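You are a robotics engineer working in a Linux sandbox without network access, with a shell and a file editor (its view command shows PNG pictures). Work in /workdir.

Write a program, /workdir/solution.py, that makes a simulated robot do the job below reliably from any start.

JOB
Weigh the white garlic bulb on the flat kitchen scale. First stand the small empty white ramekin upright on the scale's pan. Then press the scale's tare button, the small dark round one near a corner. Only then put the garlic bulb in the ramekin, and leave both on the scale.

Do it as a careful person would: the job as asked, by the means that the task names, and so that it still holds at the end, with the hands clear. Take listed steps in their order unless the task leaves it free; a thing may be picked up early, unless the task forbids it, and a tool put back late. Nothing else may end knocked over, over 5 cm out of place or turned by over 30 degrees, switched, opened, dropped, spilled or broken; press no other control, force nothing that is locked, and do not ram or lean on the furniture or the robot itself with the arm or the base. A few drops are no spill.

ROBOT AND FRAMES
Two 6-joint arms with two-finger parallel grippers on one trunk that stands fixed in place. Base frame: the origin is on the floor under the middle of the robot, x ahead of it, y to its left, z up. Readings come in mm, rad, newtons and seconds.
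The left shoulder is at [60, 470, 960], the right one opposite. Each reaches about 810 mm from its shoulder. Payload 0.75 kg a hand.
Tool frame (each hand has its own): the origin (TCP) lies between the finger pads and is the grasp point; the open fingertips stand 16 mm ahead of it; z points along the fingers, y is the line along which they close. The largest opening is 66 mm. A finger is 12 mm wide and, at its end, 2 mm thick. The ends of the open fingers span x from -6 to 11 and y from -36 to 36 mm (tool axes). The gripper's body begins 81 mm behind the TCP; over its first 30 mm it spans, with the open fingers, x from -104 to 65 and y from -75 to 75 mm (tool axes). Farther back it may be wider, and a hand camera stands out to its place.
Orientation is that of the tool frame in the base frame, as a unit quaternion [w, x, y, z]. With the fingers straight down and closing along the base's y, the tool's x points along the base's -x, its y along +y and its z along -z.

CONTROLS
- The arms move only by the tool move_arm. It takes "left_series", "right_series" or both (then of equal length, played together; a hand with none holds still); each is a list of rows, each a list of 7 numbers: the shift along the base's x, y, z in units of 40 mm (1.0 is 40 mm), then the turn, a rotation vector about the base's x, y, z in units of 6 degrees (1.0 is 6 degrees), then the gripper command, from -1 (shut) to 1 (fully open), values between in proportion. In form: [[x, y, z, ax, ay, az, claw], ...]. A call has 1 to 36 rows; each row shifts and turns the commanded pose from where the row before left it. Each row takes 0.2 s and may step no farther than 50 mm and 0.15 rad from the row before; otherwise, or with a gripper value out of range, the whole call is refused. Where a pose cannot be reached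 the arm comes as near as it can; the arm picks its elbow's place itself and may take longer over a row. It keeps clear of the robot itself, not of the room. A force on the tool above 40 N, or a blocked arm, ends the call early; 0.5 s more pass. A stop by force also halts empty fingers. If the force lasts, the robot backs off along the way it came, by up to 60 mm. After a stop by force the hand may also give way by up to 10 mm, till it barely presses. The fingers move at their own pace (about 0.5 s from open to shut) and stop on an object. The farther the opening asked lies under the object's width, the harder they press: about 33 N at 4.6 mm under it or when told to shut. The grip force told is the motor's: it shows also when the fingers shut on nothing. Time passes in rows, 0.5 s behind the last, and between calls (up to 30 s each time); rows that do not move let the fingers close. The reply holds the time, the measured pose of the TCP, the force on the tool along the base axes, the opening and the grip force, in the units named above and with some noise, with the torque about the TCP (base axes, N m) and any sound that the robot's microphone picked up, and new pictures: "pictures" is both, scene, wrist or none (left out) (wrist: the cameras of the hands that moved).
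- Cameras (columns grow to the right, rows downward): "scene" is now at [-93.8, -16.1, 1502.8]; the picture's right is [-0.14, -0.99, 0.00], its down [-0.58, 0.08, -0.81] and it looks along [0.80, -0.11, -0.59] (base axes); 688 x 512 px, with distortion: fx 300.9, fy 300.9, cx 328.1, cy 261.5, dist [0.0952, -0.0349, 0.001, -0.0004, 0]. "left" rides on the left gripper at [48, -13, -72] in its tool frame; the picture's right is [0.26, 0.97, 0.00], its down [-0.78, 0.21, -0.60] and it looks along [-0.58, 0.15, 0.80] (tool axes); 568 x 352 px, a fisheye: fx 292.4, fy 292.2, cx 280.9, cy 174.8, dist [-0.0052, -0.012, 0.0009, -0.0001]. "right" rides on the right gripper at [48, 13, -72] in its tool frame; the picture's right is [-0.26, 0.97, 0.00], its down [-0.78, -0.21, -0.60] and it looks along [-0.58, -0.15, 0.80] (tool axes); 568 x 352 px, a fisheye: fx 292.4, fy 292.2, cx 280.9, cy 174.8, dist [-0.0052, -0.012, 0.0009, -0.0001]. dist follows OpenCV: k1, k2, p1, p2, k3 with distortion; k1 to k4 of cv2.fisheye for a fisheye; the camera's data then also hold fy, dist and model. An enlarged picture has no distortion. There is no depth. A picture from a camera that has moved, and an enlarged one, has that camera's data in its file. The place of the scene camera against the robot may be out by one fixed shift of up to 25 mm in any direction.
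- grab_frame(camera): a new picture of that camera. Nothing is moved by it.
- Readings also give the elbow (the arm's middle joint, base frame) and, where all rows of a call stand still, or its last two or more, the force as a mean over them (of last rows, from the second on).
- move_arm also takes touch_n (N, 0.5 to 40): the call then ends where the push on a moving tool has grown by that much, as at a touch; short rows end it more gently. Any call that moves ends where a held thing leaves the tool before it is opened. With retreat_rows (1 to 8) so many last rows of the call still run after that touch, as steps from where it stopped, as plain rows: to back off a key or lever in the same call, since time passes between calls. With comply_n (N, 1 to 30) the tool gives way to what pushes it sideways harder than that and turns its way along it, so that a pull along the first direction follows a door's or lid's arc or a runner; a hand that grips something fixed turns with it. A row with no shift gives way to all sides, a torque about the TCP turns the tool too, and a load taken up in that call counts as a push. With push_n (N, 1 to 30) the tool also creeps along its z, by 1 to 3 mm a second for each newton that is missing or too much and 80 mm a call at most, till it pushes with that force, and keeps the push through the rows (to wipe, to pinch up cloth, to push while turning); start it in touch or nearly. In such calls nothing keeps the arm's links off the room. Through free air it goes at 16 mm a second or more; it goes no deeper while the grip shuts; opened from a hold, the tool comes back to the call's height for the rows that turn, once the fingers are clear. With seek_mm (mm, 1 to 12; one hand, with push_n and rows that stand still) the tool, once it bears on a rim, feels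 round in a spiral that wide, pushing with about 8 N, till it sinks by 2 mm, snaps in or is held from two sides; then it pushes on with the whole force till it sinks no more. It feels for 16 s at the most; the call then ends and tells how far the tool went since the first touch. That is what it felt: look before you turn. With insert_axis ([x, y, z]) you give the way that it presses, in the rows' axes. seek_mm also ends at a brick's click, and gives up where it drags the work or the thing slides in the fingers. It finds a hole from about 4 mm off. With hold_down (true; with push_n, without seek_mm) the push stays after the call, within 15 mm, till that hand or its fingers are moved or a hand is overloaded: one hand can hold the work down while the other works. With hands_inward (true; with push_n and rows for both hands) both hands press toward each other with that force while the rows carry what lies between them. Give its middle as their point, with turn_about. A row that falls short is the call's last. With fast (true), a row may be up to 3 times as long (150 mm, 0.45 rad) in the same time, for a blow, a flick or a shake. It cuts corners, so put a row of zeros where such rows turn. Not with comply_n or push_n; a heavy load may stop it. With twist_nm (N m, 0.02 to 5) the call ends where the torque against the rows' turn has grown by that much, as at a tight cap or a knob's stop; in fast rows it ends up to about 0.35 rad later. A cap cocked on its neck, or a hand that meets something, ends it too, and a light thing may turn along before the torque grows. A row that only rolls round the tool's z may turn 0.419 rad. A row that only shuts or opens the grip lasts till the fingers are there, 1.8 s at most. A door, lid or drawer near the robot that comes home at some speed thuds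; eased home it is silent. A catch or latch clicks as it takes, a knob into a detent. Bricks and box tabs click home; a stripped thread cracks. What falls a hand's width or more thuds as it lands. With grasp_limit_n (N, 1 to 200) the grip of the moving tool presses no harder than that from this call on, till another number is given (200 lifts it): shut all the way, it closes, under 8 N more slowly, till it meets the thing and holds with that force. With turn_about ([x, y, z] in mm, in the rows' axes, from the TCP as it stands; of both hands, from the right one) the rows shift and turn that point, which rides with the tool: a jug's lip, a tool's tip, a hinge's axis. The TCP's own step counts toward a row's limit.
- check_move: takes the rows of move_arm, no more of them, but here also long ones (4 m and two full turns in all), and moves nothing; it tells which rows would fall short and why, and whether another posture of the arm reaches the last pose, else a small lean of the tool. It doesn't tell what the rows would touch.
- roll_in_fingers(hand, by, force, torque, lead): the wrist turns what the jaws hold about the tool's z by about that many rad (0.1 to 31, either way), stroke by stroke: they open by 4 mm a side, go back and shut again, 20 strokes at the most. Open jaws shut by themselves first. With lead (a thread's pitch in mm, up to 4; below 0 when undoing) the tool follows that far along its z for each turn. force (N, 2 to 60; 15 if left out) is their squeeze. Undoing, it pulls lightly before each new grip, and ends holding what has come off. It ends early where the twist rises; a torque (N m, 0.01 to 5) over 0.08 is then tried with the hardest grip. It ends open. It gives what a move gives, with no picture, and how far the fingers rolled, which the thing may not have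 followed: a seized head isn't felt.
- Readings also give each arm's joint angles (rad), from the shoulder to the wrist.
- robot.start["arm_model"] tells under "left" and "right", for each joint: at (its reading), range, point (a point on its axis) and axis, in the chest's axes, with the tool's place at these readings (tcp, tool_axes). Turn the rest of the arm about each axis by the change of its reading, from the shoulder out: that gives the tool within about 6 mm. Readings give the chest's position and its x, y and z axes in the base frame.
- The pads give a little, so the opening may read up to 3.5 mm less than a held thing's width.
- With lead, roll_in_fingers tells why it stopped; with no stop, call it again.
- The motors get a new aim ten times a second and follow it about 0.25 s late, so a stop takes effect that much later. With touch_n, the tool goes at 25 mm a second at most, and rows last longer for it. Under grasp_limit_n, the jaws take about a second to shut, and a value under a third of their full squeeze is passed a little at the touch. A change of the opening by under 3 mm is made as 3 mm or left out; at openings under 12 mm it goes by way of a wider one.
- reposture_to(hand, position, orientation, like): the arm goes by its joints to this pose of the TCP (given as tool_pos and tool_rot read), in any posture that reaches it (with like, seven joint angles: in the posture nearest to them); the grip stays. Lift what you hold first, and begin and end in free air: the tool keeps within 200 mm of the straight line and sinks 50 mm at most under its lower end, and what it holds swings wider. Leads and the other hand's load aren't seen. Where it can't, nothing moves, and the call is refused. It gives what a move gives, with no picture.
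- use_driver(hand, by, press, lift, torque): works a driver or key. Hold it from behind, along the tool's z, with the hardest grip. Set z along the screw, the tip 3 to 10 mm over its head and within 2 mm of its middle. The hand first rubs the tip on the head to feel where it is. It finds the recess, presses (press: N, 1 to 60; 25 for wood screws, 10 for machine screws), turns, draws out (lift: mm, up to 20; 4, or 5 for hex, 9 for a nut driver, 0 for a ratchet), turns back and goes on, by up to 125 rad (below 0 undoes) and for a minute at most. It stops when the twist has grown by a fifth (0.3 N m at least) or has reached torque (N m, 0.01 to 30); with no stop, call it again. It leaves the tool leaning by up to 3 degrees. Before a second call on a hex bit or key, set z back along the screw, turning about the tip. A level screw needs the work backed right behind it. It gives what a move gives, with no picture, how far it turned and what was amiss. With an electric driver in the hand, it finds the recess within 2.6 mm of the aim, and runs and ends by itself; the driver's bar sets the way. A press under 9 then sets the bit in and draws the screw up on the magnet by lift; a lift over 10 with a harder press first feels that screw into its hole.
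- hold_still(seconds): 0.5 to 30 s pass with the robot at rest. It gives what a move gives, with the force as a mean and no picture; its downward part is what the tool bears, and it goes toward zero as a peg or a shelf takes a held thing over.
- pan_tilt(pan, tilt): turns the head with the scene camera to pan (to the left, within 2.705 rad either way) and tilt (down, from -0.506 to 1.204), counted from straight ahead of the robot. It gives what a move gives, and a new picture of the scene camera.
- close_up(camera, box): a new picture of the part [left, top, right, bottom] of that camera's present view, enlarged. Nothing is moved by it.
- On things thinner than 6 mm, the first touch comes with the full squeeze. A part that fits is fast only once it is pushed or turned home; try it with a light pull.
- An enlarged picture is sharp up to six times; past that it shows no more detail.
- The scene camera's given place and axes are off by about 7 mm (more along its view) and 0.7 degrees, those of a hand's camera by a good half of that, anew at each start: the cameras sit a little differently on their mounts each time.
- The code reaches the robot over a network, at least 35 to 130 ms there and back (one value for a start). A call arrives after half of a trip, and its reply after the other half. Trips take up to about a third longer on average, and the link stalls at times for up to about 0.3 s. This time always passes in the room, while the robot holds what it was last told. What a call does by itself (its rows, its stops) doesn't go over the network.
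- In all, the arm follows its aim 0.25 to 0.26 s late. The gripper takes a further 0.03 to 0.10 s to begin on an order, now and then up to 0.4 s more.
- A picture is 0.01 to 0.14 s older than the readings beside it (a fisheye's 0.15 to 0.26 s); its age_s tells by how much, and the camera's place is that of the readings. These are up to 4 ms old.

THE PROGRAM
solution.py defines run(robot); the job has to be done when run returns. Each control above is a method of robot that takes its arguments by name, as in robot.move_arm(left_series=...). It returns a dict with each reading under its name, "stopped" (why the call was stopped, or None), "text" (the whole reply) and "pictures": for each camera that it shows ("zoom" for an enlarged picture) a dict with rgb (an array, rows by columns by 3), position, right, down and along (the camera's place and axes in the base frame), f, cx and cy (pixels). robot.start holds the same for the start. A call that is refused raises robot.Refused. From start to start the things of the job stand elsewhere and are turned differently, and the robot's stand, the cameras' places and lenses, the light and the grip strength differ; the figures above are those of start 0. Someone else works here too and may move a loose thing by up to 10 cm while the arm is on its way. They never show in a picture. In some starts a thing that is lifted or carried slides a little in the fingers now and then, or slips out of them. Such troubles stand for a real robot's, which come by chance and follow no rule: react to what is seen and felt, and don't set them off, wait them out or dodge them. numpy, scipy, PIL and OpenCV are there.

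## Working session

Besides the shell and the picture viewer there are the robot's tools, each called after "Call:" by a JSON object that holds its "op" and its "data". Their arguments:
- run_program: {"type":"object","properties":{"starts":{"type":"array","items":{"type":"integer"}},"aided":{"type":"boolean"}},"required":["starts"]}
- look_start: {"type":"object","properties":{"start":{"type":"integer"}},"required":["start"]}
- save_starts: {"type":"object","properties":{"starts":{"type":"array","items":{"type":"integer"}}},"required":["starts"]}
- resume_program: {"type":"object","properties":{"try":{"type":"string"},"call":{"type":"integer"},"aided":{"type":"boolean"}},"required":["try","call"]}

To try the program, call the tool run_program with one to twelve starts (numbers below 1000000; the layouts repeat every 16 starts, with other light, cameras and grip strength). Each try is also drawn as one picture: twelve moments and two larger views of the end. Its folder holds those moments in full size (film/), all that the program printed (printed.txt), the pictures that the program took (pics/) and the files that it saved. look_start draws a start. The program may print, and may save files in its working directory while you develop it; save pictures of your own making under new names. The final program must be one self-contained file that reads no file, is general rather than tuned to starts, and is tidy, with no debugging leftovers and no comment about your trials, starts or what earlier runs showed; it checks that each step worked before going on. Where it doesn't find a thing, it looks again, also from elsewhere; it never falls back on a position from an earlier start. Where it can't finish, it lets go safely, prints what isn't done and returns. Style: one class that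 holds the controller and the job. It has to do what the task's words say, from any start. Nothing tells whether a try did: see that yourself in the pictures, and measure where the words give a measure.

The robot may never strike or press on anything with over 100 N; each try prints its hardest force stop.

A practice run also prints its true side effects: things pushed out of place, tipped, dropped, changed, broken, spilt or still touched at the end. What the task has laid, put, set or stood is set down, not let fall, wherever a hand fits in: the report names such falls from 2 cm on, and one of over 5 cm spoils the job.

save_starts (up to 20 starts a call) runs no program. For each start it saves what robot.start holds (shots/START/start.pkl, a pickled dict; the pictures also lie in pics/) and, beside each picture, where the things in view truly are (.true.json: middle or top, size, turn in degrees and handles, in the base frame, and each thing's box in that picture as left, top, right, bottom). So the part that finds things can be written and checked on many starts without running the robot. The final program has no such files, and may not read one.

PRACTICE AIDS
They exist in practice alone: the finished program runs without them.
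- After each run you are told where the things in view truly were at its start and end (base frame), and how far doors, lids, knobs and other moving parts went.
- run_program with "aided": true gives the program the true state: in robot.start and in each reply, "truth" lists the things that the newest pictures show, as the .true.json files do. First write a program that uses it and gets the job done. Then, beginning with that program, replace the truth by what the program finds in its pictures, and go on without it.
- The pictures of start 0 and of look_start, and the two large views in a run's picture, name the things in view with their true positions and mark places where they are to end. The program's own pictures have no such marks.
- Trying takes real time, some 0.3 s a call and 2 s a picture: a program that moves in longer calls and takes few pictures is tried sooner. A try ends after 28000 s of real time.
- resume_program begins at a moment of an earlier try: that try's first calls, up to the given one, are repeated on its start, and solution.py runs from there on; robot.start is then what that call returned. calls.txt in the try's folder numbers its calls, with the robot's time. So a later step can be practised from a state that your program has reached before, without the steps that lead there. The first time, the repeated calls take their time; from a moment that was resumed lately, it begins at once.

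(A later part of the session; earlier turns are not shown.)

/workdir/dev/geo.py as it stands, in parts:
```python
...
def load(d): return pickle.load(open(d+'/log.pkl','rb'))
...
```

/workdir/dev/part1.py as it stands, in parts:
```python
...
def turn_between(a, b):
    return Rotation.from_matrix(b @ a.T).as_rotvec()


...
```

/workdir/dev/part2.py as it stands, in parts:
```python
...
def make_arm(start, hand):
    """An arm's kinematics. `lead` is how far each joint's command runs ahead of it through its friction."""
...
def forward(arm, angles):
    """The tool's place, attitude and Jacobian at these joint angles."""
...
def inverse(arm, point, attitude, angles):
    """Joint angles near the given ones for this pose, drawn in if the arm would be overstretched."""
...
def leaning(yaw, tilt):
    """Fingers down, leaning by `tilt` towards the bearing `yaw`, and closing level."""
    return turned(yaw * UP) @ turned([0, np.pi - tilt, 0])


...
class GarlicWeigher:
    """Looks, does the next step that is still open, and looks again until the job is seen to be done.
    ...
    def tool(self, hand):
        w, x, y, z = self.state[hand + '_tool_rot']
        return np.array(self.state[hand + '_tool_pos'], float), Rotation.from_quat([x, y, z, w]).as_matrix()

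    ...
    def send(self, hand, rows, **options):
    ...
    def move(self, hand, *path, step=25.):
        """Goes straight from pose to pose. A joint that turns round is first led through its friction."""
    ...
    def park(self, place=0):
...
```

```bash
cd /workdir; cut -c1-170 runs/007_start32/dbg.txt | awk 'NR<=400' | sed 's/  */ /g' | head -230
```

```text
1 mv l d [ 57.7 350.3 18.3] err [1.5 1.8 3.6] F [-9.1, -0.3, -10.4] w 66.1 z 1153.6
2 mv r d [ 68.7 197.5 25. ] err [ 0.5 -0.7 -2.4] F [-10.1, -2.0, -9.1] w 66.1 z 1147.6
6 fit ramekin head [521.4 -41.5 887. ] d[-2.4 0.1 -0. ] lean[ 0.3 -1.3] 0.65
7 fit garlic head [ 407.5 -170.9 887. ] d[ 2.4 -1.7 -0. ] lean[-0. -0.] 0.77
7 SURVEY t 4.4 [480.3 115.2 887. 0. -0. 0. ] [521.4 -41.5 887. ] [ 407.5 -170.9 887. ] False 1699
7 PLAN ramekin [array([521.4, -41.5, 887. ]), array([462.3, 115. , 905. ])] None
7 PLAN ramekin [array([521.4, -41.5, 887. ]), array([440., -50., 887.])] ('right', np.float64(18.7), np.float64(1.0), [(58, 25), (48, 25)])
7 PLAN ramekin [array([440., -50., 887.]), array([462.3, 115. , 905. ])] ('left', np.float64(29.6), np.float64(-1.0), [(-69, 30), (-41, 30)])
8 mv r d [ 127.5 385.4 -102.7] err [ 0.3 -0.4 -8.8] F [-14.5, -13.3, -5.9] w 66.1 z 1036.1
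9 CAL right [-10.2 0.9 5.2]
11 fit ramekin hand [500.9 -38.5 901.4] d[-20.5 3. 14.4] lean[2.2 1.8] 0.87
12 fit ramekin head [521.5 -41.8 887. ] d[ 0.1 -0.3 0. ] lean[ 0. -1.3] 0.58
12 HOVER shift [-20.6 3.3 14.4]
13 mv r d [ -8.7 22.7 -32.2] err [-1.8 -2.9 -1.7] F [3.0, 2.9, 5.9] w 38.0 z 1003.3
14 fit ramekin hand [503. -39.6 898.5] d[ 2.1 -1.2 -2.9] lean[2.5 1.6] 0.82
15 mv r d [ 11.8 14.2 -32.9] err [1.2 2.2 3.1] F [2.7, 2.0, 5.3] w 38.0 z 973.5
16 mv r d [-1.2 -2.2 -3.1] err [ -2.6 -1.6 -10.2] F [17.4, 18.3, 2.1] w 38.0 z 960.2
17 mv r d [ 2.6 1.6 10.2] err [-0.1 -0.1 1.1] F [-12.6, -13.9, -5.4] w 38.0 z 971.5
18 fit ramekin hand [504.7 -41. 899.8] d[ 1.8 -1.4 1.3] lean[2.6 1.8] 0.69
19 mv r d [ 6.3 5.9 -17.9] err [-1.4 1.3 6.2] F [-16.0, -15.0, -2.5] w 38.0 z 959.8
20 mv r d [ 1.4 -1.3 -6.2] err [-0.6 0.3 -1.5] F [-1.7, 0.4, 3.2] w 38.0 z 952.1
21 fit ramekin hand [506.1 -42. 897.6] d[ 1.3 -1. -2.2] lean[2.9 1.8] 0.66
22 mv r d [ 5.3 4.1 -14.4] err [ 0.6 -0.3 1.3] F [-14.9, -15.1, -0.7] w 38.0 z 939.0
24 PICKED [ 19.3 -41. 36.8] 4.3 27.0
25 mv r d [ 0. -0. 25.8] err [-0.5 -0.2 -8.2] F [-4.4, -4.3, -9.5] w 4.3 z 956.8
26 mv r d [0.5 0.2 8.2] err [0.4 0.2 2.5] F [-5.6, -4.9, -10.8] w 4.3 z 967.5
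27 mv r d [-83.6 1.3 -2.6] err [ 1.1 -1.5 -3.4] F [14.0, 19.6, -0.4] w 4.3 z 961.5
28 mv r d [-1.1 1.5 -6.6] err [-0.5 -0.4 1.3] F [13.2, 17.4, -0.5] w 4.3 z 956.2
29 mv r d [ 0. 0. -3.] err [-1.7 -0.7 -3.1] F [5.7, 9.2, 1.6] w 4.3 z 950.1
30 mv r d [ 1.7 0.7 -3. ] err [1.1 1.3 7. ] F [-9.8, -13.6, -4.1] w 4.3 z 954.1
30 PRESSED True
31 TRUTH at release [('ramekin', [421.0, -40.0, 941.0]), ('garlic bulb', [396.0, -165.0, 926.0])]
33 mv r d [-26.5 -29.1 81. ] err [3.8 1. 3. ] F [0.2, 0.0, -8.8] w 38.3 z 1039.3
34 mv r d [ -39.4 -405.8 110.7] err [-2.7 1.9 10.4] F [-10.3, 0.1, -11.1] w 38.3 z 1160.4
37 fit ramekin head [432.2 -44.6 886.3] d[4.1 3.2 0. ] lean[ 1.3 -2.1] 0.65
38 fit garlic head [ 408.1 -171.3 886.3] d[-0.2 -0.3 0. ] lean[-0. -0.] 0.78
38 SURVEY t 37.7 [481.1 115.9 886.3 0. -0. 0. ] [432.2 -44.6 886.3] [ 408.1 -171.3 886.3] False 1650
38 PLAN ramekin [array([432.2, -44.6, 886.3]), array([463.1, 115.8, 904.3])] ('left', np.float64(23.9), np.float64(-1.0), [(-69, 25), (-41, 25)])
39 mv l d [ 41.7 -462.1 -109.6] err [-4.3 0.8 -8.5] F [-11.9, 16.7, -8.5] w 66.1 z 1035.8
40 CAL left [-6. 1.5 -0.8]
42 fit ramekin hand [406.3 -43.1 909.9] d[-25.9 1.5 23.6] lean[-1.4 2.3] 0.66
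43 fit ramekin head [430.5 -47.6 886.3] d[-1.8 -3. 0. ] lean[-1.1 -0.7] 0.56
43 HOVER shift [-24.1 4.5 23.6]
44 mv l d [-12.3 -21.1 -23. ] err [ 0.2 2.5 -3.2] F [-1.1, 2.7, 2.6] w 38.0 z 1010.3
45 fit ramekin hand [415. -45. 903.4] d[ 8.7 -1.9 -6.5] lean[-4.8 -1.7] 0.55
46 mv l d [ 13.7 -18.2 -35.1] err [-1.1 -2.8 0.4] F [-11.6, 18.0, -2.7] w 38.0 z 975.6
47 fit ramekin hand [414.4 -43.7 906.2] d[-0.6 1.3 2.8] lean[-3.7 0.8] 0.57
48 mv l d [ 3.5 -3.8 -15.7] err [ 1.1 -1. 5.8] F [1.4, -3.9, 4.6] w 38.0 z 965.7
49 mv l d [-1.1 1. -5.8] err [-0.9 2.3 -4.7] F [9.6, -15.3, 3.1] w 38.0 z 955.2
50 mv l d [ 0.9 -2.3 4.7] err [ 0.2 0.5 -1.1] F [-13.9, 18.6, -4.4] w 38.0 z 958.8
51 fit ramekin hand [415.5 -42. 906.2] d[ 1.1 1.6 -0. ] lean[-3.4 0.5] 0.61
52 mv l d [ 3.2 -4.8 -12.5] err [ 0.2 -0.7 0.1] F [-11.5, 18.6, -1.8] w 38.0 z 946.4
54 PICKED [20.8 41. 34.8] 5.2 27.5
55 mv l d [ 0. 0. 25.7] err [-1.4 1.6 -2.5] F [-5.0, 9.1, -9.3] w 5.2 z 969.8
56 mv l d [ 37.2 145.4 23.4] err [-1.9 -2.2 -4.9] F [14.0, -15.9, 0.4] w 5.2 z 988.3
57 mv l d [ 1.9 2.2 -8.1] err [1. 1.4 0.9] F [12.0, -17.1, -0.5] w 5.2 z 981.1
58 mv l d [ 0. 0. -3.] err [-1.1 1. -1.6] F [5.5, -5.2, 1.1] w 5.2 z 976.5
59 mv l d [ 1.1 -1. -3. ] err [-0.3 1.3 2. ] F [-4.4, 3.9, -2.1] w 5.2 z 975.5
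60 mv l d [ 0.3 -1.3 -3. ] err [ 2.1 -0.5 6.2] F [-9.8, 11.9, -4.1] w 5.2 z 978.7
60 PRESSED True
61 TRUTH at release [('ramekin', [447.0, 116.0, 962.0]), ('garlic bulb', [396.0, -165.0, 926.0])]
63 mv l d [-29.3 26.4 80.9] err [ 2.2 -1.8 0.4] F [1.7, -0.8, -8.2] w 38.0 z 1061.8
64 mv l d [-62. 339.4 88.2] err [ 0.4 -1.4 7.1] F [-10.3, 0.4, -10.2] w 38.0 z 1157.1
67 fit ramekin head [458.2 113.3 904.6] d[ 3.1 3. -0. ] lean[ 1. -1.3] 0.67
68 fit garlic head [ 407.9 -171.2 886.6] d[ 0.4 -0.8 -0. ] lean[-0. 0.] 0.77
68 SURVEY t 68.8 [480.4 115.3 886.6 -0. -0. 0. ] [458.2 113.3 904.6] [ 407.9 -171.2 886.6] False 1650
68 PLAN tare button [array([565.9, 171.1, 907.6])] ('left', np.float64(70.9), np.float64(1.0), [(-31, 15)])
69 mv l d [ 210.4 -262.7 -106.1] err [ 0.2 3.5 -8.5] F [-20.4, 12.3, -9.6] w 0.0 z 1042.5
71 fit tare button hand [549.6 168.9 919.3] d[-16.3 -2.2 11.7] lean[-0. 0.] 1.00
71 HOVER shift [-16.3 -2.2 11.7]
72 mv l d [ -3.5 -12.1 -38. ] err [-2.6 1.9 -7.6] F [22.5, -13.1, 4.5] w 0.0 z 997.1
73 mv l d [ 2.6 -1.9 7.6] err [-0.4 0.2 6.4] F [-19.1, 11.1, -6.7] w 0.0 z 1011.1
74 mv l d [ 0.4 -0.2 -6.4] err [-0.3 -0.4 -3.7] F [6.0, -3.2, 6.4] w 0.0 z 1001.0
75 fit tare button hand [550.4 171.4 920.3] d[0.9 2.5 1. ] lean[-0. 0.] 1.00
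76 mv l d [ 9. -1.7 -29.1] err [-2.3 -0.6 3.3] F [2.2, -1.4, 6.2] w 0.0 z 975.2
77 mv l d [ 2.3 0.6 -3.3] err [ 2.2 -1.6 1.8] F [-19.6, 11.5, -5.1] w 0.0 z 973.7
78 fit tare button hand [552.9 174.4 919.4] d[ 2.4 3. -0.9] lean[-0. 0.] 1.00
79 mv l d [ 8. -0.1 -27.5] err [-3.5 1.3 -2.6] F [2.2, -2.2, 5.8] w 0.0 z 943.6
80 mv l d [ 3.5 -1.3 2.6] err [ 1.7 -0.1 0.6] F [-19.4, 11.0, -4.0] w 0.0 z 946.8
81 mv l d [-1.7 0.1 -0.6] err [ 0.2 0.4 -5.2] F [22.9, -13.0, 3.2] w 0.0 z 941.0
82 mv l d [-0.2 -0.4 5.2] err [ 1.9 -0.6 9.1] F [-3.0, 2.4, -3.6] w 0.0 z 955.3
83 mv l d [-1.9 0.6 -9.1] err [-0.5 0.3 -5.3] F [23.2, -12.7, 4.6] w 0.0 z 940.9
84 mv l d [ 0.5 -0.3 5.3] err [0.1 0.3 3.2] F [-5.1, 3.9, -7.7] w 0.0 z 949.4
85 mv l d [ 0. 0. -3.] err [-2.5 0.7 -3.3] F [3.3, -1.5, 5.2] w 0.0 z 943.1
86 mv l d [ 2.5 -0.7 -3. ] err [ 0.1 -0.2 0.3] F [5.6, -4.7, 7.6] w 0.0 z 940.4
87 mv l d [-0.1 0.2 -3. ] err [ 0.8 -0.5 1.3] F [7.7, -4.8, 12.4] w 0.0 z 938.7
88 mv l d [-0.8 0.5 -3. ] err [ 0.8 -0.3 3. ] F [12.8, -9.1, 14.9] w 0.0 z 938.7
89 mv l d [-0.8 0.3 -3. ] err [ 0.7 -0.3 3.1] F [3.0, -2.3, 9.5] w 0.0 z 938.8
90 mv l d [-0.7 0.3 -3. ] err [ 0.6 -0.3 3. ] F [-17.0, 11.1, 0.7] w 0.0 z 938.8
90 PRESSED True
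91 mv l d [-19.6 11.6 87.1] err [ 1.1 1.1 -12.7] F [0.7, 0.3, -7.1] w 0.0 z 1013.2
92 mv l d [-209. 265.3 136.8] err [ 0.5 -2.3 13.9] F [10.6, -1.8, 8.3] w 0.0 z 1163.9
95 fit ramekin head [457.5 112.9 905.2] d[3. 4.1 0. ] lean[ 0.7 -1.3] 0.69
96 fit garlic head [ 407.3 -170.9 887.2] d[-0.2 -0.1 -0. ] lean[-0. 0.] 0.80
96 SURVEY t 95.1 [479.8 115. 887.2 0. -0. 0. ] [457.5 112.9 905.2] [ 407.3 -170.9 887.2] False 1662
97 ink 28.5
97 PLAN garlic [array([ 407.3, -170.9, 887.2]), array([457.5, 112.9, 912.5])] None
97 PLAN garlic [array([ 407.3, -170.9, 887.2]), array([420. , -40. , 887.2])] ('right', np.float64(4.6), np.float64(1.0), [(41, 10), (50, 10)])
97 PLAN garlic [array([420. , -40. , 887.2]), array([457.5, 112.9, 912.5])] ('left', np.float64(32.7), np.float64(1.0), [(-55, 25), (-42, 25)])
98 mv r d [ 63.8 266.9 -118.5] err [-2.1 -0.3 -6.3] F [-9.9, -9.7, -4.4] w 66.1 z 1036.1
100 fit garlic hand [ 382.1 -166.1 907.9] d[-25.2 4.8 20.6] lean[ 0. -0.] 0.85
101 fit garlic head [ 407.2 -170.9 887.2] d[-0.1 -0. -0. ] lean[-0. 0.] 0.78
101 HOVER shift [-25.1 4.8 20.6]
102 mv r d [-16.2 10.8 -31.3] err [-0.1 -1.1 -0. ] F [13.0, 10.4, 3.8] w 66.1 z 1003.9
103 fit garlic hand [ 385. -165.4 900.3] d[ 2.8 0.6 -7.6] lean[-0. 0.] 0.76
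104 mv r d [ 7.5 5.7 -42. ] err [-2.1 -0.7 0.7] F [1.3, 1.2, 6.5] w 66.1 z 962.6
105 fit garlic hand [ 388.7 -167. 898.7] d[ 3.7 -1.6 -1.6] lean[-0. 0.] 0.67
106 mv r d [ 8.5 1.3 -22. ] err [-0.5 -0.6 -1.1] F [0.9, 2.3, 5.9] w 66.1 z 939.5
107 fit garlic hand [ 391.2 -168.2 896.8] d[ 2.5 -1.1 -1.9] lean[0. 0.] 0.72
108 mv r d [ 5. 1.2 -15.6] err [-0.4 -0.8 0.1] F [2.0, 2.6, 5.9] w 66.1 z 924.0
110 PICKED [ 6.2 -0. 24.5] 54.8 16.1
111 mv r d [ 0. 0. 33.1] err [ 1.4 1.5 -0.1] F [0.3, 0.3, -8.4] w 54.8 z 955.0
112 mv r d [ 1.4 132.5 0.1] err [-1. -2.8 -0.8] F [-13.3, -18.0, -5.2] w 54.8 z 954.3
113 mv r d [ 1. 2.8 -9.2] err [1. 1.3 0.5] F [-11.2, -16.2, -2.6] w 54.8 z 945.6
114 mv r d [ 0. 0. -3.] err [-1.2 -0.5 -2.4] F [3.6, 3.7, 5.3] w 54.8 z 940.2
115 mv r d [ 1.2 0.5 -3. ] err [-0.6 0.8 0.2] F [-3.7, -4.7, 2.6] w 54.8 z 937.4
116 mv r d [ 0.6 -0.8 -3. ] err [-1.1 0.2 -0.6] F [2.4, 4.1, 5.2] w 54.8 z 933.8
117 mv r d [ 1.1 -0.2 -3. ] err [1.1 0. 0.9] F [2.3, 3.4, 6.0] w 54.8 z 931.7
118 mv r d [-1.1 0. -3. ] err [ 0.6 -1.3 -2.1] F [3.9, 3.9, 5.6] w 54.8 z 926.6
119 mv r d [-0.6 1.3 -3. ] err [ 0.1 -1.1 1.2] F [3.9, 3.8, 6.2] w 54.8 z 924.8
120 mv r d [-0.1 1.1 -3. ] err [ 0.1 -0.4 0.1] F [-13.7, -18.3, -1.2] w 54.8 z 921.9
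121 mv r d [-0.1 0.4 -3. ] err [0.8 1.4 3.3] F [2.3, 3.8, -1.3] w 54.8 z 922.2
122 mv r d [-0.8 -1.4 -3. ] err [0.7 1.5 3. ] F [12.7, 17.8, 6.4] w 54.8 z 922.2
122 PRESSED True
123 TRUTH at release [('ramekin', [446.0, 117.0, 941.0]), ('garlic bulb', [400.0, -27.0, 926.0])]
125 mv r d [-10.6 -12.8 88.4] err [ 2.3 1.7 -9.2] F [0.1, 0.6, -8.9] w 65.8 z 1001.3
126 mv r d [ -59.4 -407.9 148.7] err [-0.3 2.7 14.6] F [12.0, 2.1, 8.5] w 65.8 z 1164.6
129 fit ramekin head [458.5 113.4 904.3] d[ 2.5 3.8 -0. ] lean[ 0.9 -1.5] 0.66
130 fit garlic head [411.7 -32.4 886.3] d[-0.2 -0.5 0. ] lean[0. 0.] 0.78
130 SURVEY t 128.0 [480.9 115.4 886.3 -0. -0. 0. ] [458.5 113.4 904.3] [411.7 -32.4 886.3] False 1652
131 ink 28.5
131 PLAN garlic [array([411.7, -32.4, 886.3]), array([458.5, 113.4, 911.6])] ('left', np.float64(30.7), np.float64(1.0), [(-55, 20), (-42, 20)])
132 mv l d [ 60.1 -447. -129.1] err [ 2. 1.8 -12.3] F [-12.3, 18.3, -8.4] w 65.8 z 1023.7
134 fit garlic hand [386. -24.2 910.2] d[-25.7 8.1 23.8] lean[0. 0.] 0.67
135 fit garlic head [411.2 -32.1 886.3] d[-0.5 0.3 0. ] lean[-0. 0.] 0.76
135 HOVER shift [-25.2 7.8 23.8]
136 mv l d [-16.4 -8.6 -20.8] err [ 0.1 0.3 -6.5] F [15.2, -21.4, 4.1] w 65.8 z 997.0
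137 mv l d [-0.1 -0.3 6.5] err [ 0.2 -0.7 0.1] F [-7.6, 12.7, -6.5] w 65.8 z 1003.6
138 fit garlic hand [388.1 -26.7 906.8] d[ 2.1 -2.5 -3.4] lean[0. 0.] 0.61
139 mv l d [ 8.8 -11.6 -36.4] err [-2.6 0.3 6.1] F [1.1, -2.1, 5.9] w 65.8 z 973.3
140 mv l d [ 2.6 -0.3 -6.1] err [-0. 0.6 -1.1] F [1.0, -3.0, 5.2] w 65.8 z 966.1
141 fit garlic hand [392.5 -25.2 904.1] d[ 4.4 1.5 -2.6] lean[0. 0.] 0.59
142 mv l d [ 8.4 -4.7 -20.4] err [ 1.1 -1. 2.4] F [-11.1, 16.9, -2.0] w 65.8 z 948.1
143 mv l d [-1.1 1. -2.4] err [-0.2 1.5 -4.6] F [13.4, -18.5, 2.2] w 65.8 z 941.1
144 mv l d [ 0.2 -1.5 4.6] err [0.8 0.4 0.4] F [-9.9, 14.8, -4.9] w 65.8 z 946.1
145 fit garlic hand [394.5 -24.2 904.1] d[ 1.9 1. -0.1] lean[0. 0.] 0.65
146 mv l d [ 4. -3.6 -14.5] err [-1.2 -0.9 4.1] F [-11.4, 15.6, -1.6] w 65.8 z 935.7
147 mv l d [ 1.2 0.9 -4.1] err [-1. 1.8 -4.4] F [2.3, -5.1, 4.6] w 65.8 z 927.2
148 mv l d [ 1. -1.8 4.4] err [ 1. -0.6 3.9] F [-12.8, 18.5, -3.2] w 65.8 z 935.5
149 mv l d [-1. 0.6 -3.9] err [ 0.1 0.5 -1.5] F [11.0, -16.7, 2.3] w 65.8 z 930.1
150 mv l d [-0.1 -0.5 1.5] err [ 1.2 -1.5 2.3] F [-12.1, 19.6, -4.0] w 65.8 z 933.9
151 mv l d [-1.2 1.5 -2.3] err [-1.2 0.8 -4.4] F [14.6, -20.5, 2.0] w 65.5 z 927.2
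153 PICKED [ 7.5 -0. 22.2] 54.5 15.4
154 mv l d [ 0. 0. 28.1] err [ 1.5 -1.9 1.7] F [-2.3, 4.1, -7.7] w 54.5 z 957.3
155 mv l d [ 37.9 147.6 62.3] err [ 1.3 -1.2 -2.8] F [15.1, -13.8, 4.0] w 54.5 z 1016.8
156 mv l d [-1.3 1.2 2.8] err [0.2 1.5 1.1] F [15.7, -14.0, 4.2] w 54.5 z 1020.7
157 fit ramekin hand [436. 117.3 923.7] d[ 2.7 -3.9 -4.5] lean[-2.1 2.3] 0.54
158 mv l d [ 2.5 -5.3 -22.6] err [-0.5 1. 4.8] F [2.0, -1.0, 5.6] w 54.5 z 1002.9
159 mv l d [ 0.5 -1. -4.8] err [-1.1 0.2 0. ] F [1.2, 0.0, 6.3] w 54.5 z 998.1
160 fit ramekin hand [442.4 115.4 902.5] d[ 6.4 -2. -21.2] lean[-1.5 3.9] 0.43
161 mv l d [ 7.5 -2.2 -41.2] err [ 2.4 0.4 11.1] F [1.9, -0.2, 16.2] w 54.2 z 968.0
162 mv l d [ -2.4 -0.4 -11.1] err [ 3.5 0.6 11.1] F [8.4, -4.2, 25.1] w 54.2 z 968.0
163 mv l d [ -3.5 -0.6 -11.1] err [ 4.4 0.9 10.9] F [10.9, -2.4, 33.7] w 54.2 z 967.8
165 mv l d [ 0. 0. 51.3] err [ 1.7 -1.4 -6.5] F [1.9, -0.5, -9.1] w 54.5 z 1012.9
166 mv l d [-1.7 1.4 6.5] err [ 0.3 -0.4 0.7] F [3.4, -1.4, -8.0] w 54.5 z 1020.1
167 mv l d [ -53.4 -141.8 -64.5] err [-1. 2.3 0.9] F [-12.3, 18.3, -4.6] w 53.9 z 956.5
168 mv l d [ 1. -2.3 -17. ] err [-0.6 0.1 -1.4] F [2.4, -3.1, 5.9] w 53.9 z 938.1
169 mv l d [ 0. 0. -3.] err [-1.2 0.4 -5. ] F [2.8, -5.2, 4.2] w 53.9 z 930.1
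170 mv l d [ 1.2 -0.4 -3. ] err [ 0.2 -0.3 2.8] F [-4.8, 8.9, 0.6] w 53.9 z 929.9
171 mv l d [-0.2 0.3 -3. ] err [0.1 0.2 1.3] F [-1.6, 2.1, 2.6] w 53.9 z 928.2
172 mv l d [-0.1 -0.2 -3. ] err [-0.8 -0.4 1. ] F [6.3, -10.1, 10.2] w 53.9 z 926.2
173 mv l d [ 0.8 0.4 -3. ] err [-0.4 -0.8 2.9] F [7.6, -12.6, 14.6] w 53.9 z 926.1
173 PRESSED True
174 TRUTH at release [('ramekin', [444.0, 116.0, 941.0]), ('garlic bulb', [398.0, -29.0, 927.0])]
176 mv l d [-18.1 24.8 84.6] err [ 3.4 -2.6 -6.3] F [1.1, 0.4, -8.1] w 65.8 z 1004.9
177 mv l d [-51.1 450.6 145.1] err [-0.5 -2.5 17.4] F [1.0, 0.2, -6.4] w 65.8 z 1167.4
180 fit ramekin head [456.2 112.1 904.4] d[ 2.5 3.3 -0. ] lean[ 0.9 -1.2] 0.67
181 fit garlic head [408.4 -33.2 886.4] d[-0. -0.5 0. ] lean[-0. 0.] 0.77
181 SURVEY t 179.8 [480.7 115.3 886.4 -0. -0. 0. ] [456.2 112.1 904.4] [408.4 -33.2 886.4] False 1650
182 ink 28.5
182 PLAN garlic [array([408.4, -33.2, 886.4]), array([456.2, 112.1, 911.7])] ('left', np.float64(27.9), np.float64(1.0), [(-70, 20), (-42, 20)])
183 mv l d [ 64.3 -440. -131.4] err [ -1.7 1.7 -11.9] F [-13.4, 17.1, -7.7] w 65.8 z 1024.1
185 fit garlic hand [385.1 -25.4 912.6] d[-23.3 7.8 26.2] lean[-0. 0.] 0.65
186 fit garlic head [408.1 -33. 886.4] d[-0.3 0.2 0. ] lean[-0. -0.] 0.75
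186 HOVER shift [-23. 7.6 26.2]
187 mv l d [-14.8 -11.6 -18.2] err [ 0.1 1.8 -7.1] F [16.4, -20.7, 5.1] w 65.8 z 998.8
188 mv l d [-0.1 -1.8 7.1] err [-0.2 -0.2 5. ] F [-10.5, 16.4, -7.4] w 65.8 z 1010.9
189 fit garlic hand [385.9 -27.3 911.1] d[ 0.8 -1.9 -1.5] lean[0. 0.] 0.65
190 mv l d [ 5. -13.1 -39.4] err [-1.4 1.5 0.6] F [1.7, -2.0, 5.5] w 65.8 z 972.1
191 fit garlic hand [389.6 -26.7 905.8] d[ 3.8 0.6 -5.4] lean[0. 0.] 0.55
192 mv l d [ 7.5 -7.3 -24.8] err [-1.4 -1.4 1.6] F [-11.1, 13.9, -0.6] w 65.8 z 948.9
193 mv l d [ 1.4 1.4 -1.6] err [-0.4 -0.9 1.6] F [7.8, -12.7, 1.4] w 65.8 z 948.9
194 fit garlic hand [392.7 -25.4 905.1] d[ 3. 1.3 -0.7] lean[0. 0.] 0.64
195 mv l d [ 5.1 -2.6 -16.3] err [-0.5 0.4 -1. ] F [-12.9, 17.6, -1.9] w 65.8 z 931.6
197 PICKED [11. -0. 23.8] 55.1 15.8
198 mv l d [ 0. 0. 29.5] err [ 0. 1.2 -3.2] F [-2.9, 3.6, -6.6] w 55.1 z 957.5
199 mv l d [ 41.1 144.2 67.2] err [ 0.1 -1. -0. ] F [14.8, -14.9, 4.8] w 55.1 z 1024.7
200 mv l d [-0.1 1. 0. ] err [0.7 0.3 0.1] F [11.0, -12.1, 1.7] w 55.1 z 1024.8
201 fit ramekin hand [433.9 116.3 922.7] d[ 0.7 -3.4 -7.9] lean[-1.6 2.4] 0.56
202 mv l d [ -0. -3.7 -25. ] err [-0.6 1.6 3.5] F [1.5, -1.3, 5.9] w 55.1 z 1003.3
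203 mv l d [ 0.6 -1.6 -3.5] err [0. 1.1 0. ] F [1.5, -1.1, 5.2] w 54.8 z 999.8
204 fit ramekin hand [438.9 114.9 913.1] d[ 5. -1.4 -9.6] lean[-2. 1.] 0.40
205 mv l d [ 5. -2.5 -29.6] err [-0.2 -0.7 5.8] F [1.8, -1.2, 10.8] w 54.8 z 976.0
206 mv l d [ 0.2 0.7 -5.8] err [1.7 0.7 1.9] F [2.9, -2.9, 12.9] w 54.8 z 972.1
207 mv l d [-1.7 -0.7 -1.9] err [1.8 1.6 1.5] F [12.8, -9.1, 8.0] w 54.8 z 971.7
208 mv l d [-1.8 -1.6 -1.5] err [-0.8 -0.9 1.4] F [13.2, -8.5, 8.7] w 54.2 z 971.6
209 mv l d [ 0.8 0.9 -1.4] err [-0.5 -1.3 -0.9] F [1.1, -0.3, 12.8] w 53.9 z 969.3
210 mv l d [0.5 1.3 0.9] err [-1.3 0.2 -1. ] F [4.3, -5.1, 3.0] w 53.9 z 969.2
211 mv l d [ 0. 0. -3.] err [ 0.7 -0.6 2.8] F [3.1, -2.0, 13.9] w 53.9 z 969.0
212 mv l d [-0.7 0.6 -3. ] err [ 2. -0.4 2.5] F [10.9, -8.0, 19.5] w 53.6 z 968.5
212 PRESSED True
213 TRUTH at release [('ramekin', [442.0, 114.0, 944.0]), ('garlic bulb', [444.0, 112.0, 969.0])]
215 mv l d [-25.5 22.3 83.4] err [ -0.4 -0.1 -13.2] F [1.8, 0.2, -7.9] w 61.8 z 1038.7
216 mv l d [-85. 314.4 111.3] err [-1. 0.3 9.2] F [2.1, -0.5, -8.0] w 61.8 z 1159.2
219 fit ramekin head [443.4 116.4 904.7] d[ 5.3 1.6 -0. ] lean[ 0.1 -1.9] 0.67
220 fit garlic head [1112.1 -142.3 886.7] d[28.4 14. -0. ] lean[-0. -0.] 0.41
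221 fit garlic head [387.1 53.6 904.7] d[-1. 0.1 0. ] lean[ 0. -0.] 0.43
222 fit garlic head [383.7 167.8 904.7] d[-2.8 -2.8 -0. ] lean[-0. -0.] 0.47
223 ink 41.5
224 fit garlic head [458.1 110.8 912. ] d[14.6 -5.6 0. ] lean[-0. -0.] 0.73
224 SURVEY t 223.6 [480.5 115.5 886.7 -0. 0. 0. ] [443.4 116.4 904.7] [458.1 110.8 912. ] True 1661
```

View /workdir/runs/007_start32/film.png

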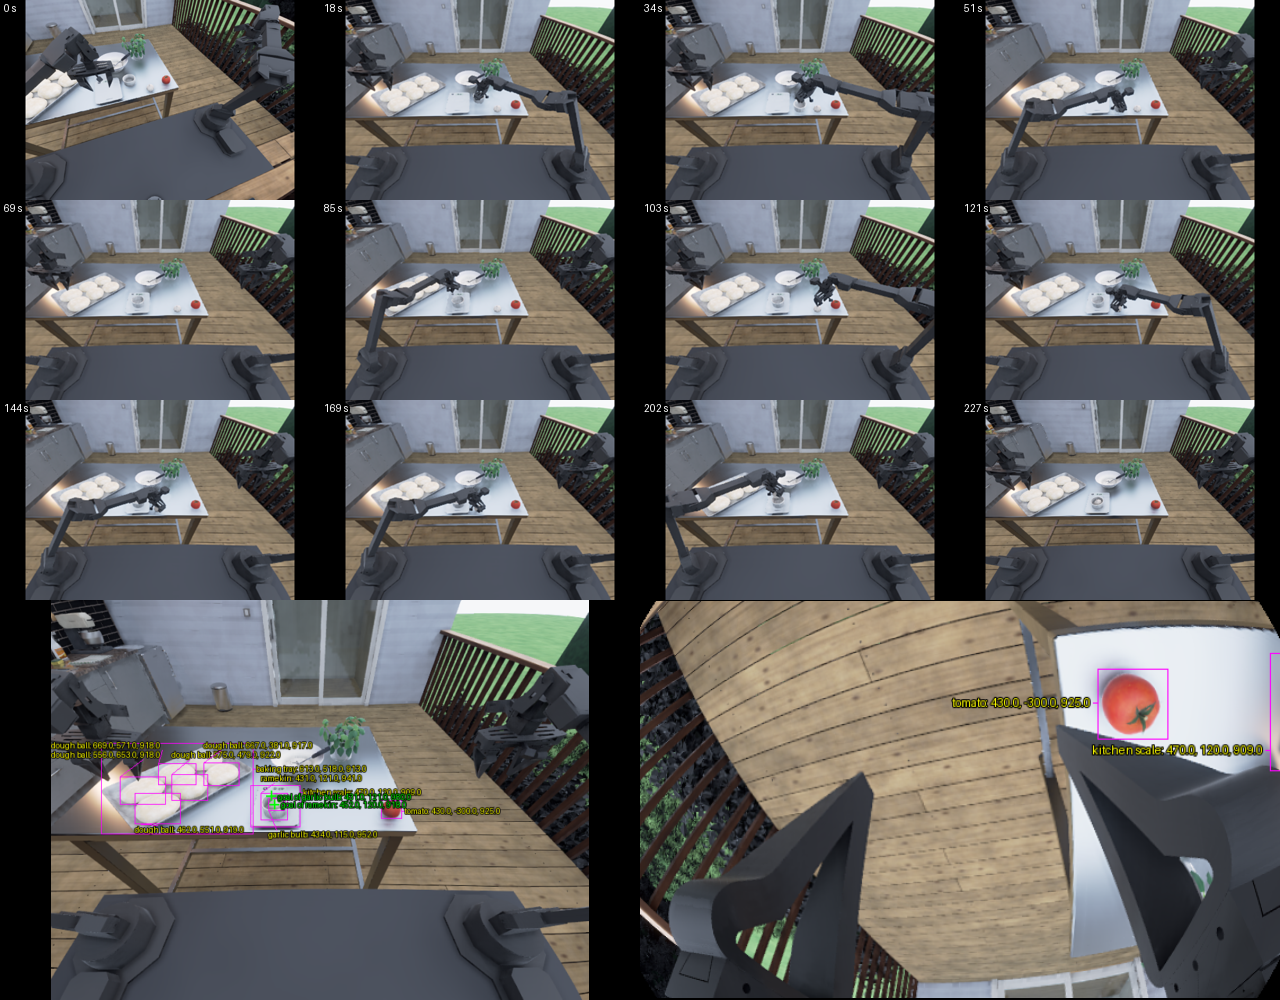

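```bash
cd /workdir; cat > dev/j1.py <<'E'
import pickle,sys,numpy as np
exec(open('dev/part1.py').read()+open('dev/part2.py').read())
np.set_printoptions(suppress=True,linewidth=220,precision=2,formatter={'float':lambda x:f'{x:5.2f}'})
st,log=pickle.load(open(sys.argv[1]+'/log.pkl','rb')); A={h:make_arm(st,h) for h in('left','right')}
lo,hi=int(sys.argv[2]),int(sys.argv[3])
for n,k,r in log:
    if n=='move_arm': last=r
    if n=='joint' and lo<=k['n']<=hi:
        h=k['hand']; J=forward(A[h],k['q1'])[2]; tau=J.T@np.r_[np.array(last[h+'_ft_force'])/1000,last[h+'_torque']]
        D=np.degrees; i=[0,1,2,4]
        print(k['n'],h[0],'want',np.clip(D(k['qt']-k['q0'])[i],-9,9),'dlead',D(k['l1']-k['l0'])[i],'over',D(k['q1']-k['qt'])[i],'tau',tau[i])
E
python3 dev/j1.py runs/007_start32 13 30;python3 dev/j1.py runs/007_start32 69 122
```

```text
13 r want [ 2.59  2.01  2.92 -5.48] dlead [ 0.00  0.00  1.10  0.00] over [-0.27 -0.39  0.84  0.11] tau [-0.03 -2.82 -2.64 -0.82]
15 r want [ 0.35  4.49 -1.16 -3.89] dlead [ 0.00  0.00 -1.10  0.00] over [ 0.18 -0.04 -0.33 -0.41] tau [-0.35 -2.82 -2.40 -0.74]
16 r want [-0.07 -0.51  1.48 -0.95] dlead [-0.16 -1.80  1.10  0.00] over [ 0.08  0.47  0.80 -0.00] tau [-0.32 -0.84 -5.91 -4.38]
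17 r want [-0.08  0.46 -2.74  2.28] dlead [ 0.00  1.80 -1.10  0.44] over [ 0.03 -0.42  0.64 -0.71] tau [-0.02  2.62  5.57  3.48]
19 r want [-0.20  2.53 -0.92 -1.59] dlead [ 0.00  0.00  0.00 -0.44] over [ 0.24 -0.29 -0.66  0.77] tau [ 1.08  1.91  5.95  4.59]
20 r want [-0.21  0.18  0.88 -1.04] dlead [ 0.00  0.00  1.10  0.00] over [ 0.06  0.00  0.28 -0.27] tau [ 0.92 -2.04 -1.14 -0.20]
22 r want [-0.13  2.18 -1.12 -0.91] dlead [ 0.00  0.00 -1.10  0.00] over [-0.13 -0.07 -0.07  0.06] tau [ 0.57  1.23  5.34  4.28]
25 r want [-0.00 -0.64 -3.82  4.43] dlead [ 0.00 -1.80  0.00  0.44] over [-0.11  0.62  0.29 -0.15] tau [ 0.16  5.47  4.52  1.54]
26 r want [-0.02  0.00 -1.57  1.56] dlead [ 0.00  0.00  0.00  0.00] over [ 0.02 -0.10 -0.26  0.14] tau [ 0.49  6.18  5.18  1.86]
27 r want [ 9.00 -9.00  9.00 -9.00] dlead [ 0.16  0.00  1.10 -0.44] over [ 0.02  0.52 -0.40  0.75] tau [ 0.10  0.64 -5.31 -3.99]
28 r want [-0.02 -0.08  1.64 -2.43] dlead [ 0.00  0.00  0.00  0.00] over [ 0.08 -0.07 -0.18  0.46] tau [-0.26  0.57 -4.86 -3.55]
29 r want [-0.00  0.14  0.36 -0.50] dlead [ 0.00  1.80  0.00  0.00] over [ 0.04 -0.15  0.84 -0.67] tau [ 0.45 -0.62 -2.96 -1.72]
30 r want [-0.04  0.45 -0.13 -0.34] dlead [-0.16  0.00 -1.10  0.00] over [-0.07 -0.43 -0.46  0.12] tau [-0.09  2.47  5.82  3.45]
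69 l want [ 9.00  9.00 -9.00 -9.00] dlead [ 0.16  0.00  0.00  0.00] over [-0.36 -0.45  2.33 -1.32] tau [-0.22  3.09  6.29  4.79]
72 l want [ 1.37 -0.85  8.85 -8.43] dlead [ 0.00 -1.80  1.10 -0.44] over [-0.08  0.01  1.27 -0.25] tau [-0.34 -1.20 -6.04 -4.92]
73 l want [ 0.03  0.97 -3.12  2.15] dlead [ 0.00  1.80 -1.10  0.44] over [ 0.08 -1.10  0.85 -0.90] tau [ 0.35  2.30  5.82  4.28]
74 l want [-0.00  0.02  1.19 -1.20] dlead [ 0.00  0.00  1.10 -0.44] over [ 0.04  0.39 -0.03  0.13] tau [-0.27 -2.97 -3.13 -1.30]
76 l want [-0.38  1.88  2.39 -4.65] dlead [-0.16  0.00  0.00  0.00] over [ 0.16 -0.15 -0.43  0.92] tau [ 0.02 -3.11 -2.32 -0.44]
77 l want [-0.18  0.45 -0.14 -0.31] dlead [ 0.00  0.00 -1.10  0.00] over [ 0.02 -0.04 -0.13 -0.67] tau [ 0.15  2.39  6.12  4.43]
79 l want [-0.43  2.59  0.64 -2.73] dlead [ 0.00  0.00  1.10  0.00] over [ 0.08 -0.46  1.23 -0.28] tau [ 0.44 -3.01 -2.32 -0.50]
80 l want [-0.08  0.88 -2.05  1.17] dlead [ 0.00  0.00 -1.10  0.44] over [-0.12  0.37 -0.76  0.36] tau [ 0.25  2.27  5.80  4.16]
81 l want [ 0.08 -0.40  0.82 -0.42] dlead [ 0.16 -1.80  1.10 -0.44] over [-0.09  0.40  0.24 -0.30] tau [-0.39 -2.02 -6.54 -4.92]
82 l want [ 0.05 -0.11 -0.81  0.91] dlead [ 0.00  0.00 -1.10  0.44] over [-0.03 -0.12 -1.42  0.97] tau [-0.27  2.11  2.04  0.91]
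83 l want [ 0.05 -0.38  2.42 -2.03] dlead [ 0.00  0.00  1.10 -0.44] over [ 0.03  0.10  0.82 -0.78] tau [-0.61 -2.83 -7.11 -5.00]
84 l want [-0.00  0.02 -1.06  1.04] dlead [ 0.00  0.00 -1.10  0.44] over [-0.05 -0.30 -0.04  0.08] tau [-0.42  4.19  3.73  1.29]
85 l want [-0.00  0.06  0.47 -0.53] dlead [ 0.00  1.80  1.10 -0.44] over [ 0.05  0.02  0.48  0.20] tau [-0.24 -2.69 -2.23 -0.58]
86 l want [-0.05  0.12  0.48 -1.30] dlead [-0.16  0.00  0.00  0.00] over [ 0.02 -0.05  0.05 -0.11] tau [ 0.62 -4.14 -3.86 -1.38]
87 l want [-0.02  0.12  0.34 -0.35] dlead [ 0.00  0.00  0.00  0.00] over [ 0.08 -0.04 -0.12 -0.13] tau [ 0.07 -6.85 -5.84 -1.86]
88 l want [-0.08  0.09  0.37 -0.16] dlead [ 0.00  0.00  0.00  0.00] over [-0.06 -0.28  0.00 -0.22] tau [ 0.72 -8.45 -8.22 -3.27]
89 l want [ 0.06  0.28 -0.00  0.22] dlead [ 0.16  0.00  0.00  0.44] over [-0.04 -0.41  0.23 -0.45] tau [ 0.25 -5.88 -4.47 -1.52]
90 l want [ 0.04  0.40 -0.25  0.47] dlead [ 0.00  0.00 -1.10  0.00] over [ 0.02  0.30 -1.16  1.11] tau [-0.41 -0.32  3.92  3.55]
91 l want [ 0.01 -5.95 -6.34  9.00] dlead [ 0.00 -1.80  0.00  0.00] over [-0.09  0.74  1.01 -0.74] tau [-0.39  3.61  2.01 -0.12]
92 l want [-9.00 -9.00  9.00  9.00] dlead [-0.16  0.00  1.10  0.00] over [ 0.44  0.35 -3.11  1.84] tau [ 0.24 -0.40 -3.80 -2.50]
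98 r want [ 9.00  9.00 -3.02 -9.00] dlead [ 0.16  0.00  0.00 -0.44] over [ 0.11 -0.27  1.56 -1.25] tau [-0.38  1.24  4.77  3.24]
102 r want [ 2.72 -0.24  6.32 -6.01] dlead [ 0.00 -1.80  1.10  0.00] over [-0.29  0.12 -0.20  0.50] tau [-0.58 -0.55 -4.93 -3.02]
104 r want [ 0.04  3.20  3.85 -7.47] dlead [ 0.00  1.80  0.00  0.00] over [ 0.14 -0.34  0.34  0.10] tau [-0.01 -2.46 -2.20 -0.18]
106 r want [-0.68  2.48  0.86 -3.44] dlead [-0.16  0.00  0.00  0.00] over [-0.05 -0.11  0.39 -0.35] tau [ 0.51 -2.27 -2.13 -0.24]
108 r want [-0.31  1.87  0.41 -2.22] dlead [ 0.00  0.00  0.00  0.00] over [-0.05 -0.25  0.37 -0.29] tau [ 0.29 -2.37 -2.44 -0.44]
111 r want [ 0.00 -2.08 -3.64  5.73] dlead [ 0.00 -1.80 -1.10  0.44] over [ 0.00  0.44 -0.63  0.30] tau [ 0.01  3.42  2.21 -0.17]
112 r want [ 9.00  9.00 -9.00  9.00] dlead [ 0.16  1.80  0.00  0.00] over [-0.11 -0.81  1.56 -0.92] tau [-0.31  2.65  6.42  4.25]
113 r want [ 0.11  1.04 -0.04 -0.84] dlead [ 0.00  0.00  0.00 -0.44] over [ 0.02  0.50 -0.99  0.63] tau [-0.59  2.10  5.71  4.34]
114 r want [ 0.00  0.08  0.44 -0.52] dlead [ 0.00  0.00  1.10  0.00] over [ 0.10 -0.16  0.73 -0.52] tau [-0.40 -2.64 -2.56 -0.80]
115 r want [-0.10  0.31  0.04 -0.41] dlead [-0.16  0.00  0.00  0.00] over [ 0.12 -0.02  0.01 -0.09] tau [ 0.05 -1.42  0.42  0.97]
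116 r want [-0.12  0.11  0.37 -0.38] dlead [ 0.00  0.00  0.00  0.00] over [ 0.10  0.11 -0.10  0.25] tau [ 0.32 -2.61 -2.45 -0.72]
117 r want [-0.10  0.01  0.58 -0.86] dlead [ 0.00  0.00  0.00  0.00] over [-0.11  0.01 -0.17  0.01] tau [ 0.16 -3.06 -2.59 -0.64]
118 r want [ 0.11  0.06  0.45 -0.36] dlead [ 0.16  0.00  0.00  0.00] over [-0.19 -0.04  0.46 -0.37] tau [-0.38 -2.90 -2.81 -0.89]
119 r want [ 0.19  0.23  0.19 -0.47] dlead [ 0.00  0.00  0.00  0.00] over [-0.12 -0.27  0.25 -0.02] tau [-0.39 -3.18 -2.95 -0.85]
120 r want [ 0.12  0.34 -0.02 -0.27] dlead [ 0.00  0.00  0.00  0.00] over [ 0.05  0.22 -0.45  0.59] tau [-0.11  1.18  5.68  4.19]
121 r want [-0.05 -0.10  0.80 -1.07] dlead [-0.16 -1.80  0.00  0.00] over [ 0.02  0.04 -0.68  0.38] tau [ 0.24  0.60 -0.61 -0.78]
122 r want [-0.02 -0.05  0.64 -0.33] dlead [ 0.00  0.00  0.00  0.00] over [ 0.01 -0.38  0.18 -0.62] tau [ 0.41 -3.96 -7.15 -4.12]
```

```bash
cd /workdir; cat dev/part1.py dev/part2.py > solution.py; cat >> solution.py <<'E'

import pickle
def run(robot):
    s=GarlicWeigher(robot); s.park(); h='left'; arm=s.arms[h]; out=[]
    for P,tilt in (([400,-30,1000.],25),([430,130,1010.],15)):
        P=np.array(P); A=leaning(np.arctan2(P[1]-470,P[0]-60),np.radians(tilt))
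        s.move(h,(P+[-10,10,30],A))
        x,y,z,w=Rotation.from_matrix(A).as_quat()
        s.state.update(robot.reposture_to(hand=h,position=list(P),orientation=[w,x,y,z]))
        J=lambda:inverse(arm,*s.tool(h),np.array(s.state[h+'_joint angles'])[arm.joints])
        c=inverse(arm,P,A,J())
        def step(d,tag):
            nonlocal c
            a=forward(arm,c); c=c+np.radians(d); b=forward(arm,c)
            s.send(h,[np.r_[(b[0]-a[0])/40,np.degrees(turn_between(a[1],b[1]))/6]])
            out.append((tag,c.copy(),J(),s.state[h+'_ft_force'],forward(arm,c)[2]))
        e=np.eye(6)
        for _ in range(3): step(0*e[0],'zero')
        for j in (1,2):
            for sg,n in ((1,8),(-1,12),(1,10)):
                for _ in range(n): step(sg*.35*e[j],f'j{j}')
    pickle.dump(out,open('id.pkl','wb'))
E
```

```text
(no output)
```

Call:
{"op": "run_program", "data": {"starts": [32], "aided": true}}

```text
start 32: the program ran to its end; ended at 117 s after 132 calls; force stops 0; side effects: none; picture: runs/008_start32/film.png
truly, at the start (base frame, mm): ramekin middle [509.0, -37.0, 923.0], turned 85.0 degrees; kitchen scale pan top [452.0, 120.0, 918.0], turned 90.0 degrees; kitchen scale tare button middle [556.0, 175.0, 919.0], slid to -0.0 (shut 0.0, open 2.0); garlic bulb middle [396.0, -165.0, 926.0], turned -118.0 degrees; kitchen scale middle [470.0, 120.0, 909.0], turned 90.0 degrees; tomato middle [430.0, -300.0, 925.0], turned 90.0 degrees
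truly, at the end (base frame, mm): ramekin middle [509.0, -37.0, 923.0], turned 85.0 degrees; kitchen scale pan top [452.0, 120.0, 918.0], turned 90.0 degrees; kitchen scale tare button middle [556.0, 175.0, 919.0], slid to -0.0 (shut 0.0, open 2.0); garlic bulb middle [396.0, -165.0, 926.0], turned -118.0 degrees; kitchen scale middle [470.0, 120.0, 909.0], turned 90.0 degrees; tomato middle [430.0, -300.0, 925.0], turned 90.0 degrees; flour bowl middle [715.0, 46.0, 940.0], turned 90.0 degrees; serving spoon middle [719.0, 1.0, 955.0], turned 93.0 degrees; dough ball middle [667.0, 381.0, 917.0]; dough ball middle [575.0, 479.0, 922.0]; dough ball middle [462.0, 551.0, 919.0]; baking tray middle [613.0, 518.0, 913.0], turned 139.0 degrees; basil sprig middle [773.0, -144.0, 986.0], turned 88.0 degrees
truly, parts that move: kitchen scale tare button slides from 0 (shut) to 2 (open) mm: -0 at the start, -0 to -0 on the way, -0 at the end
```

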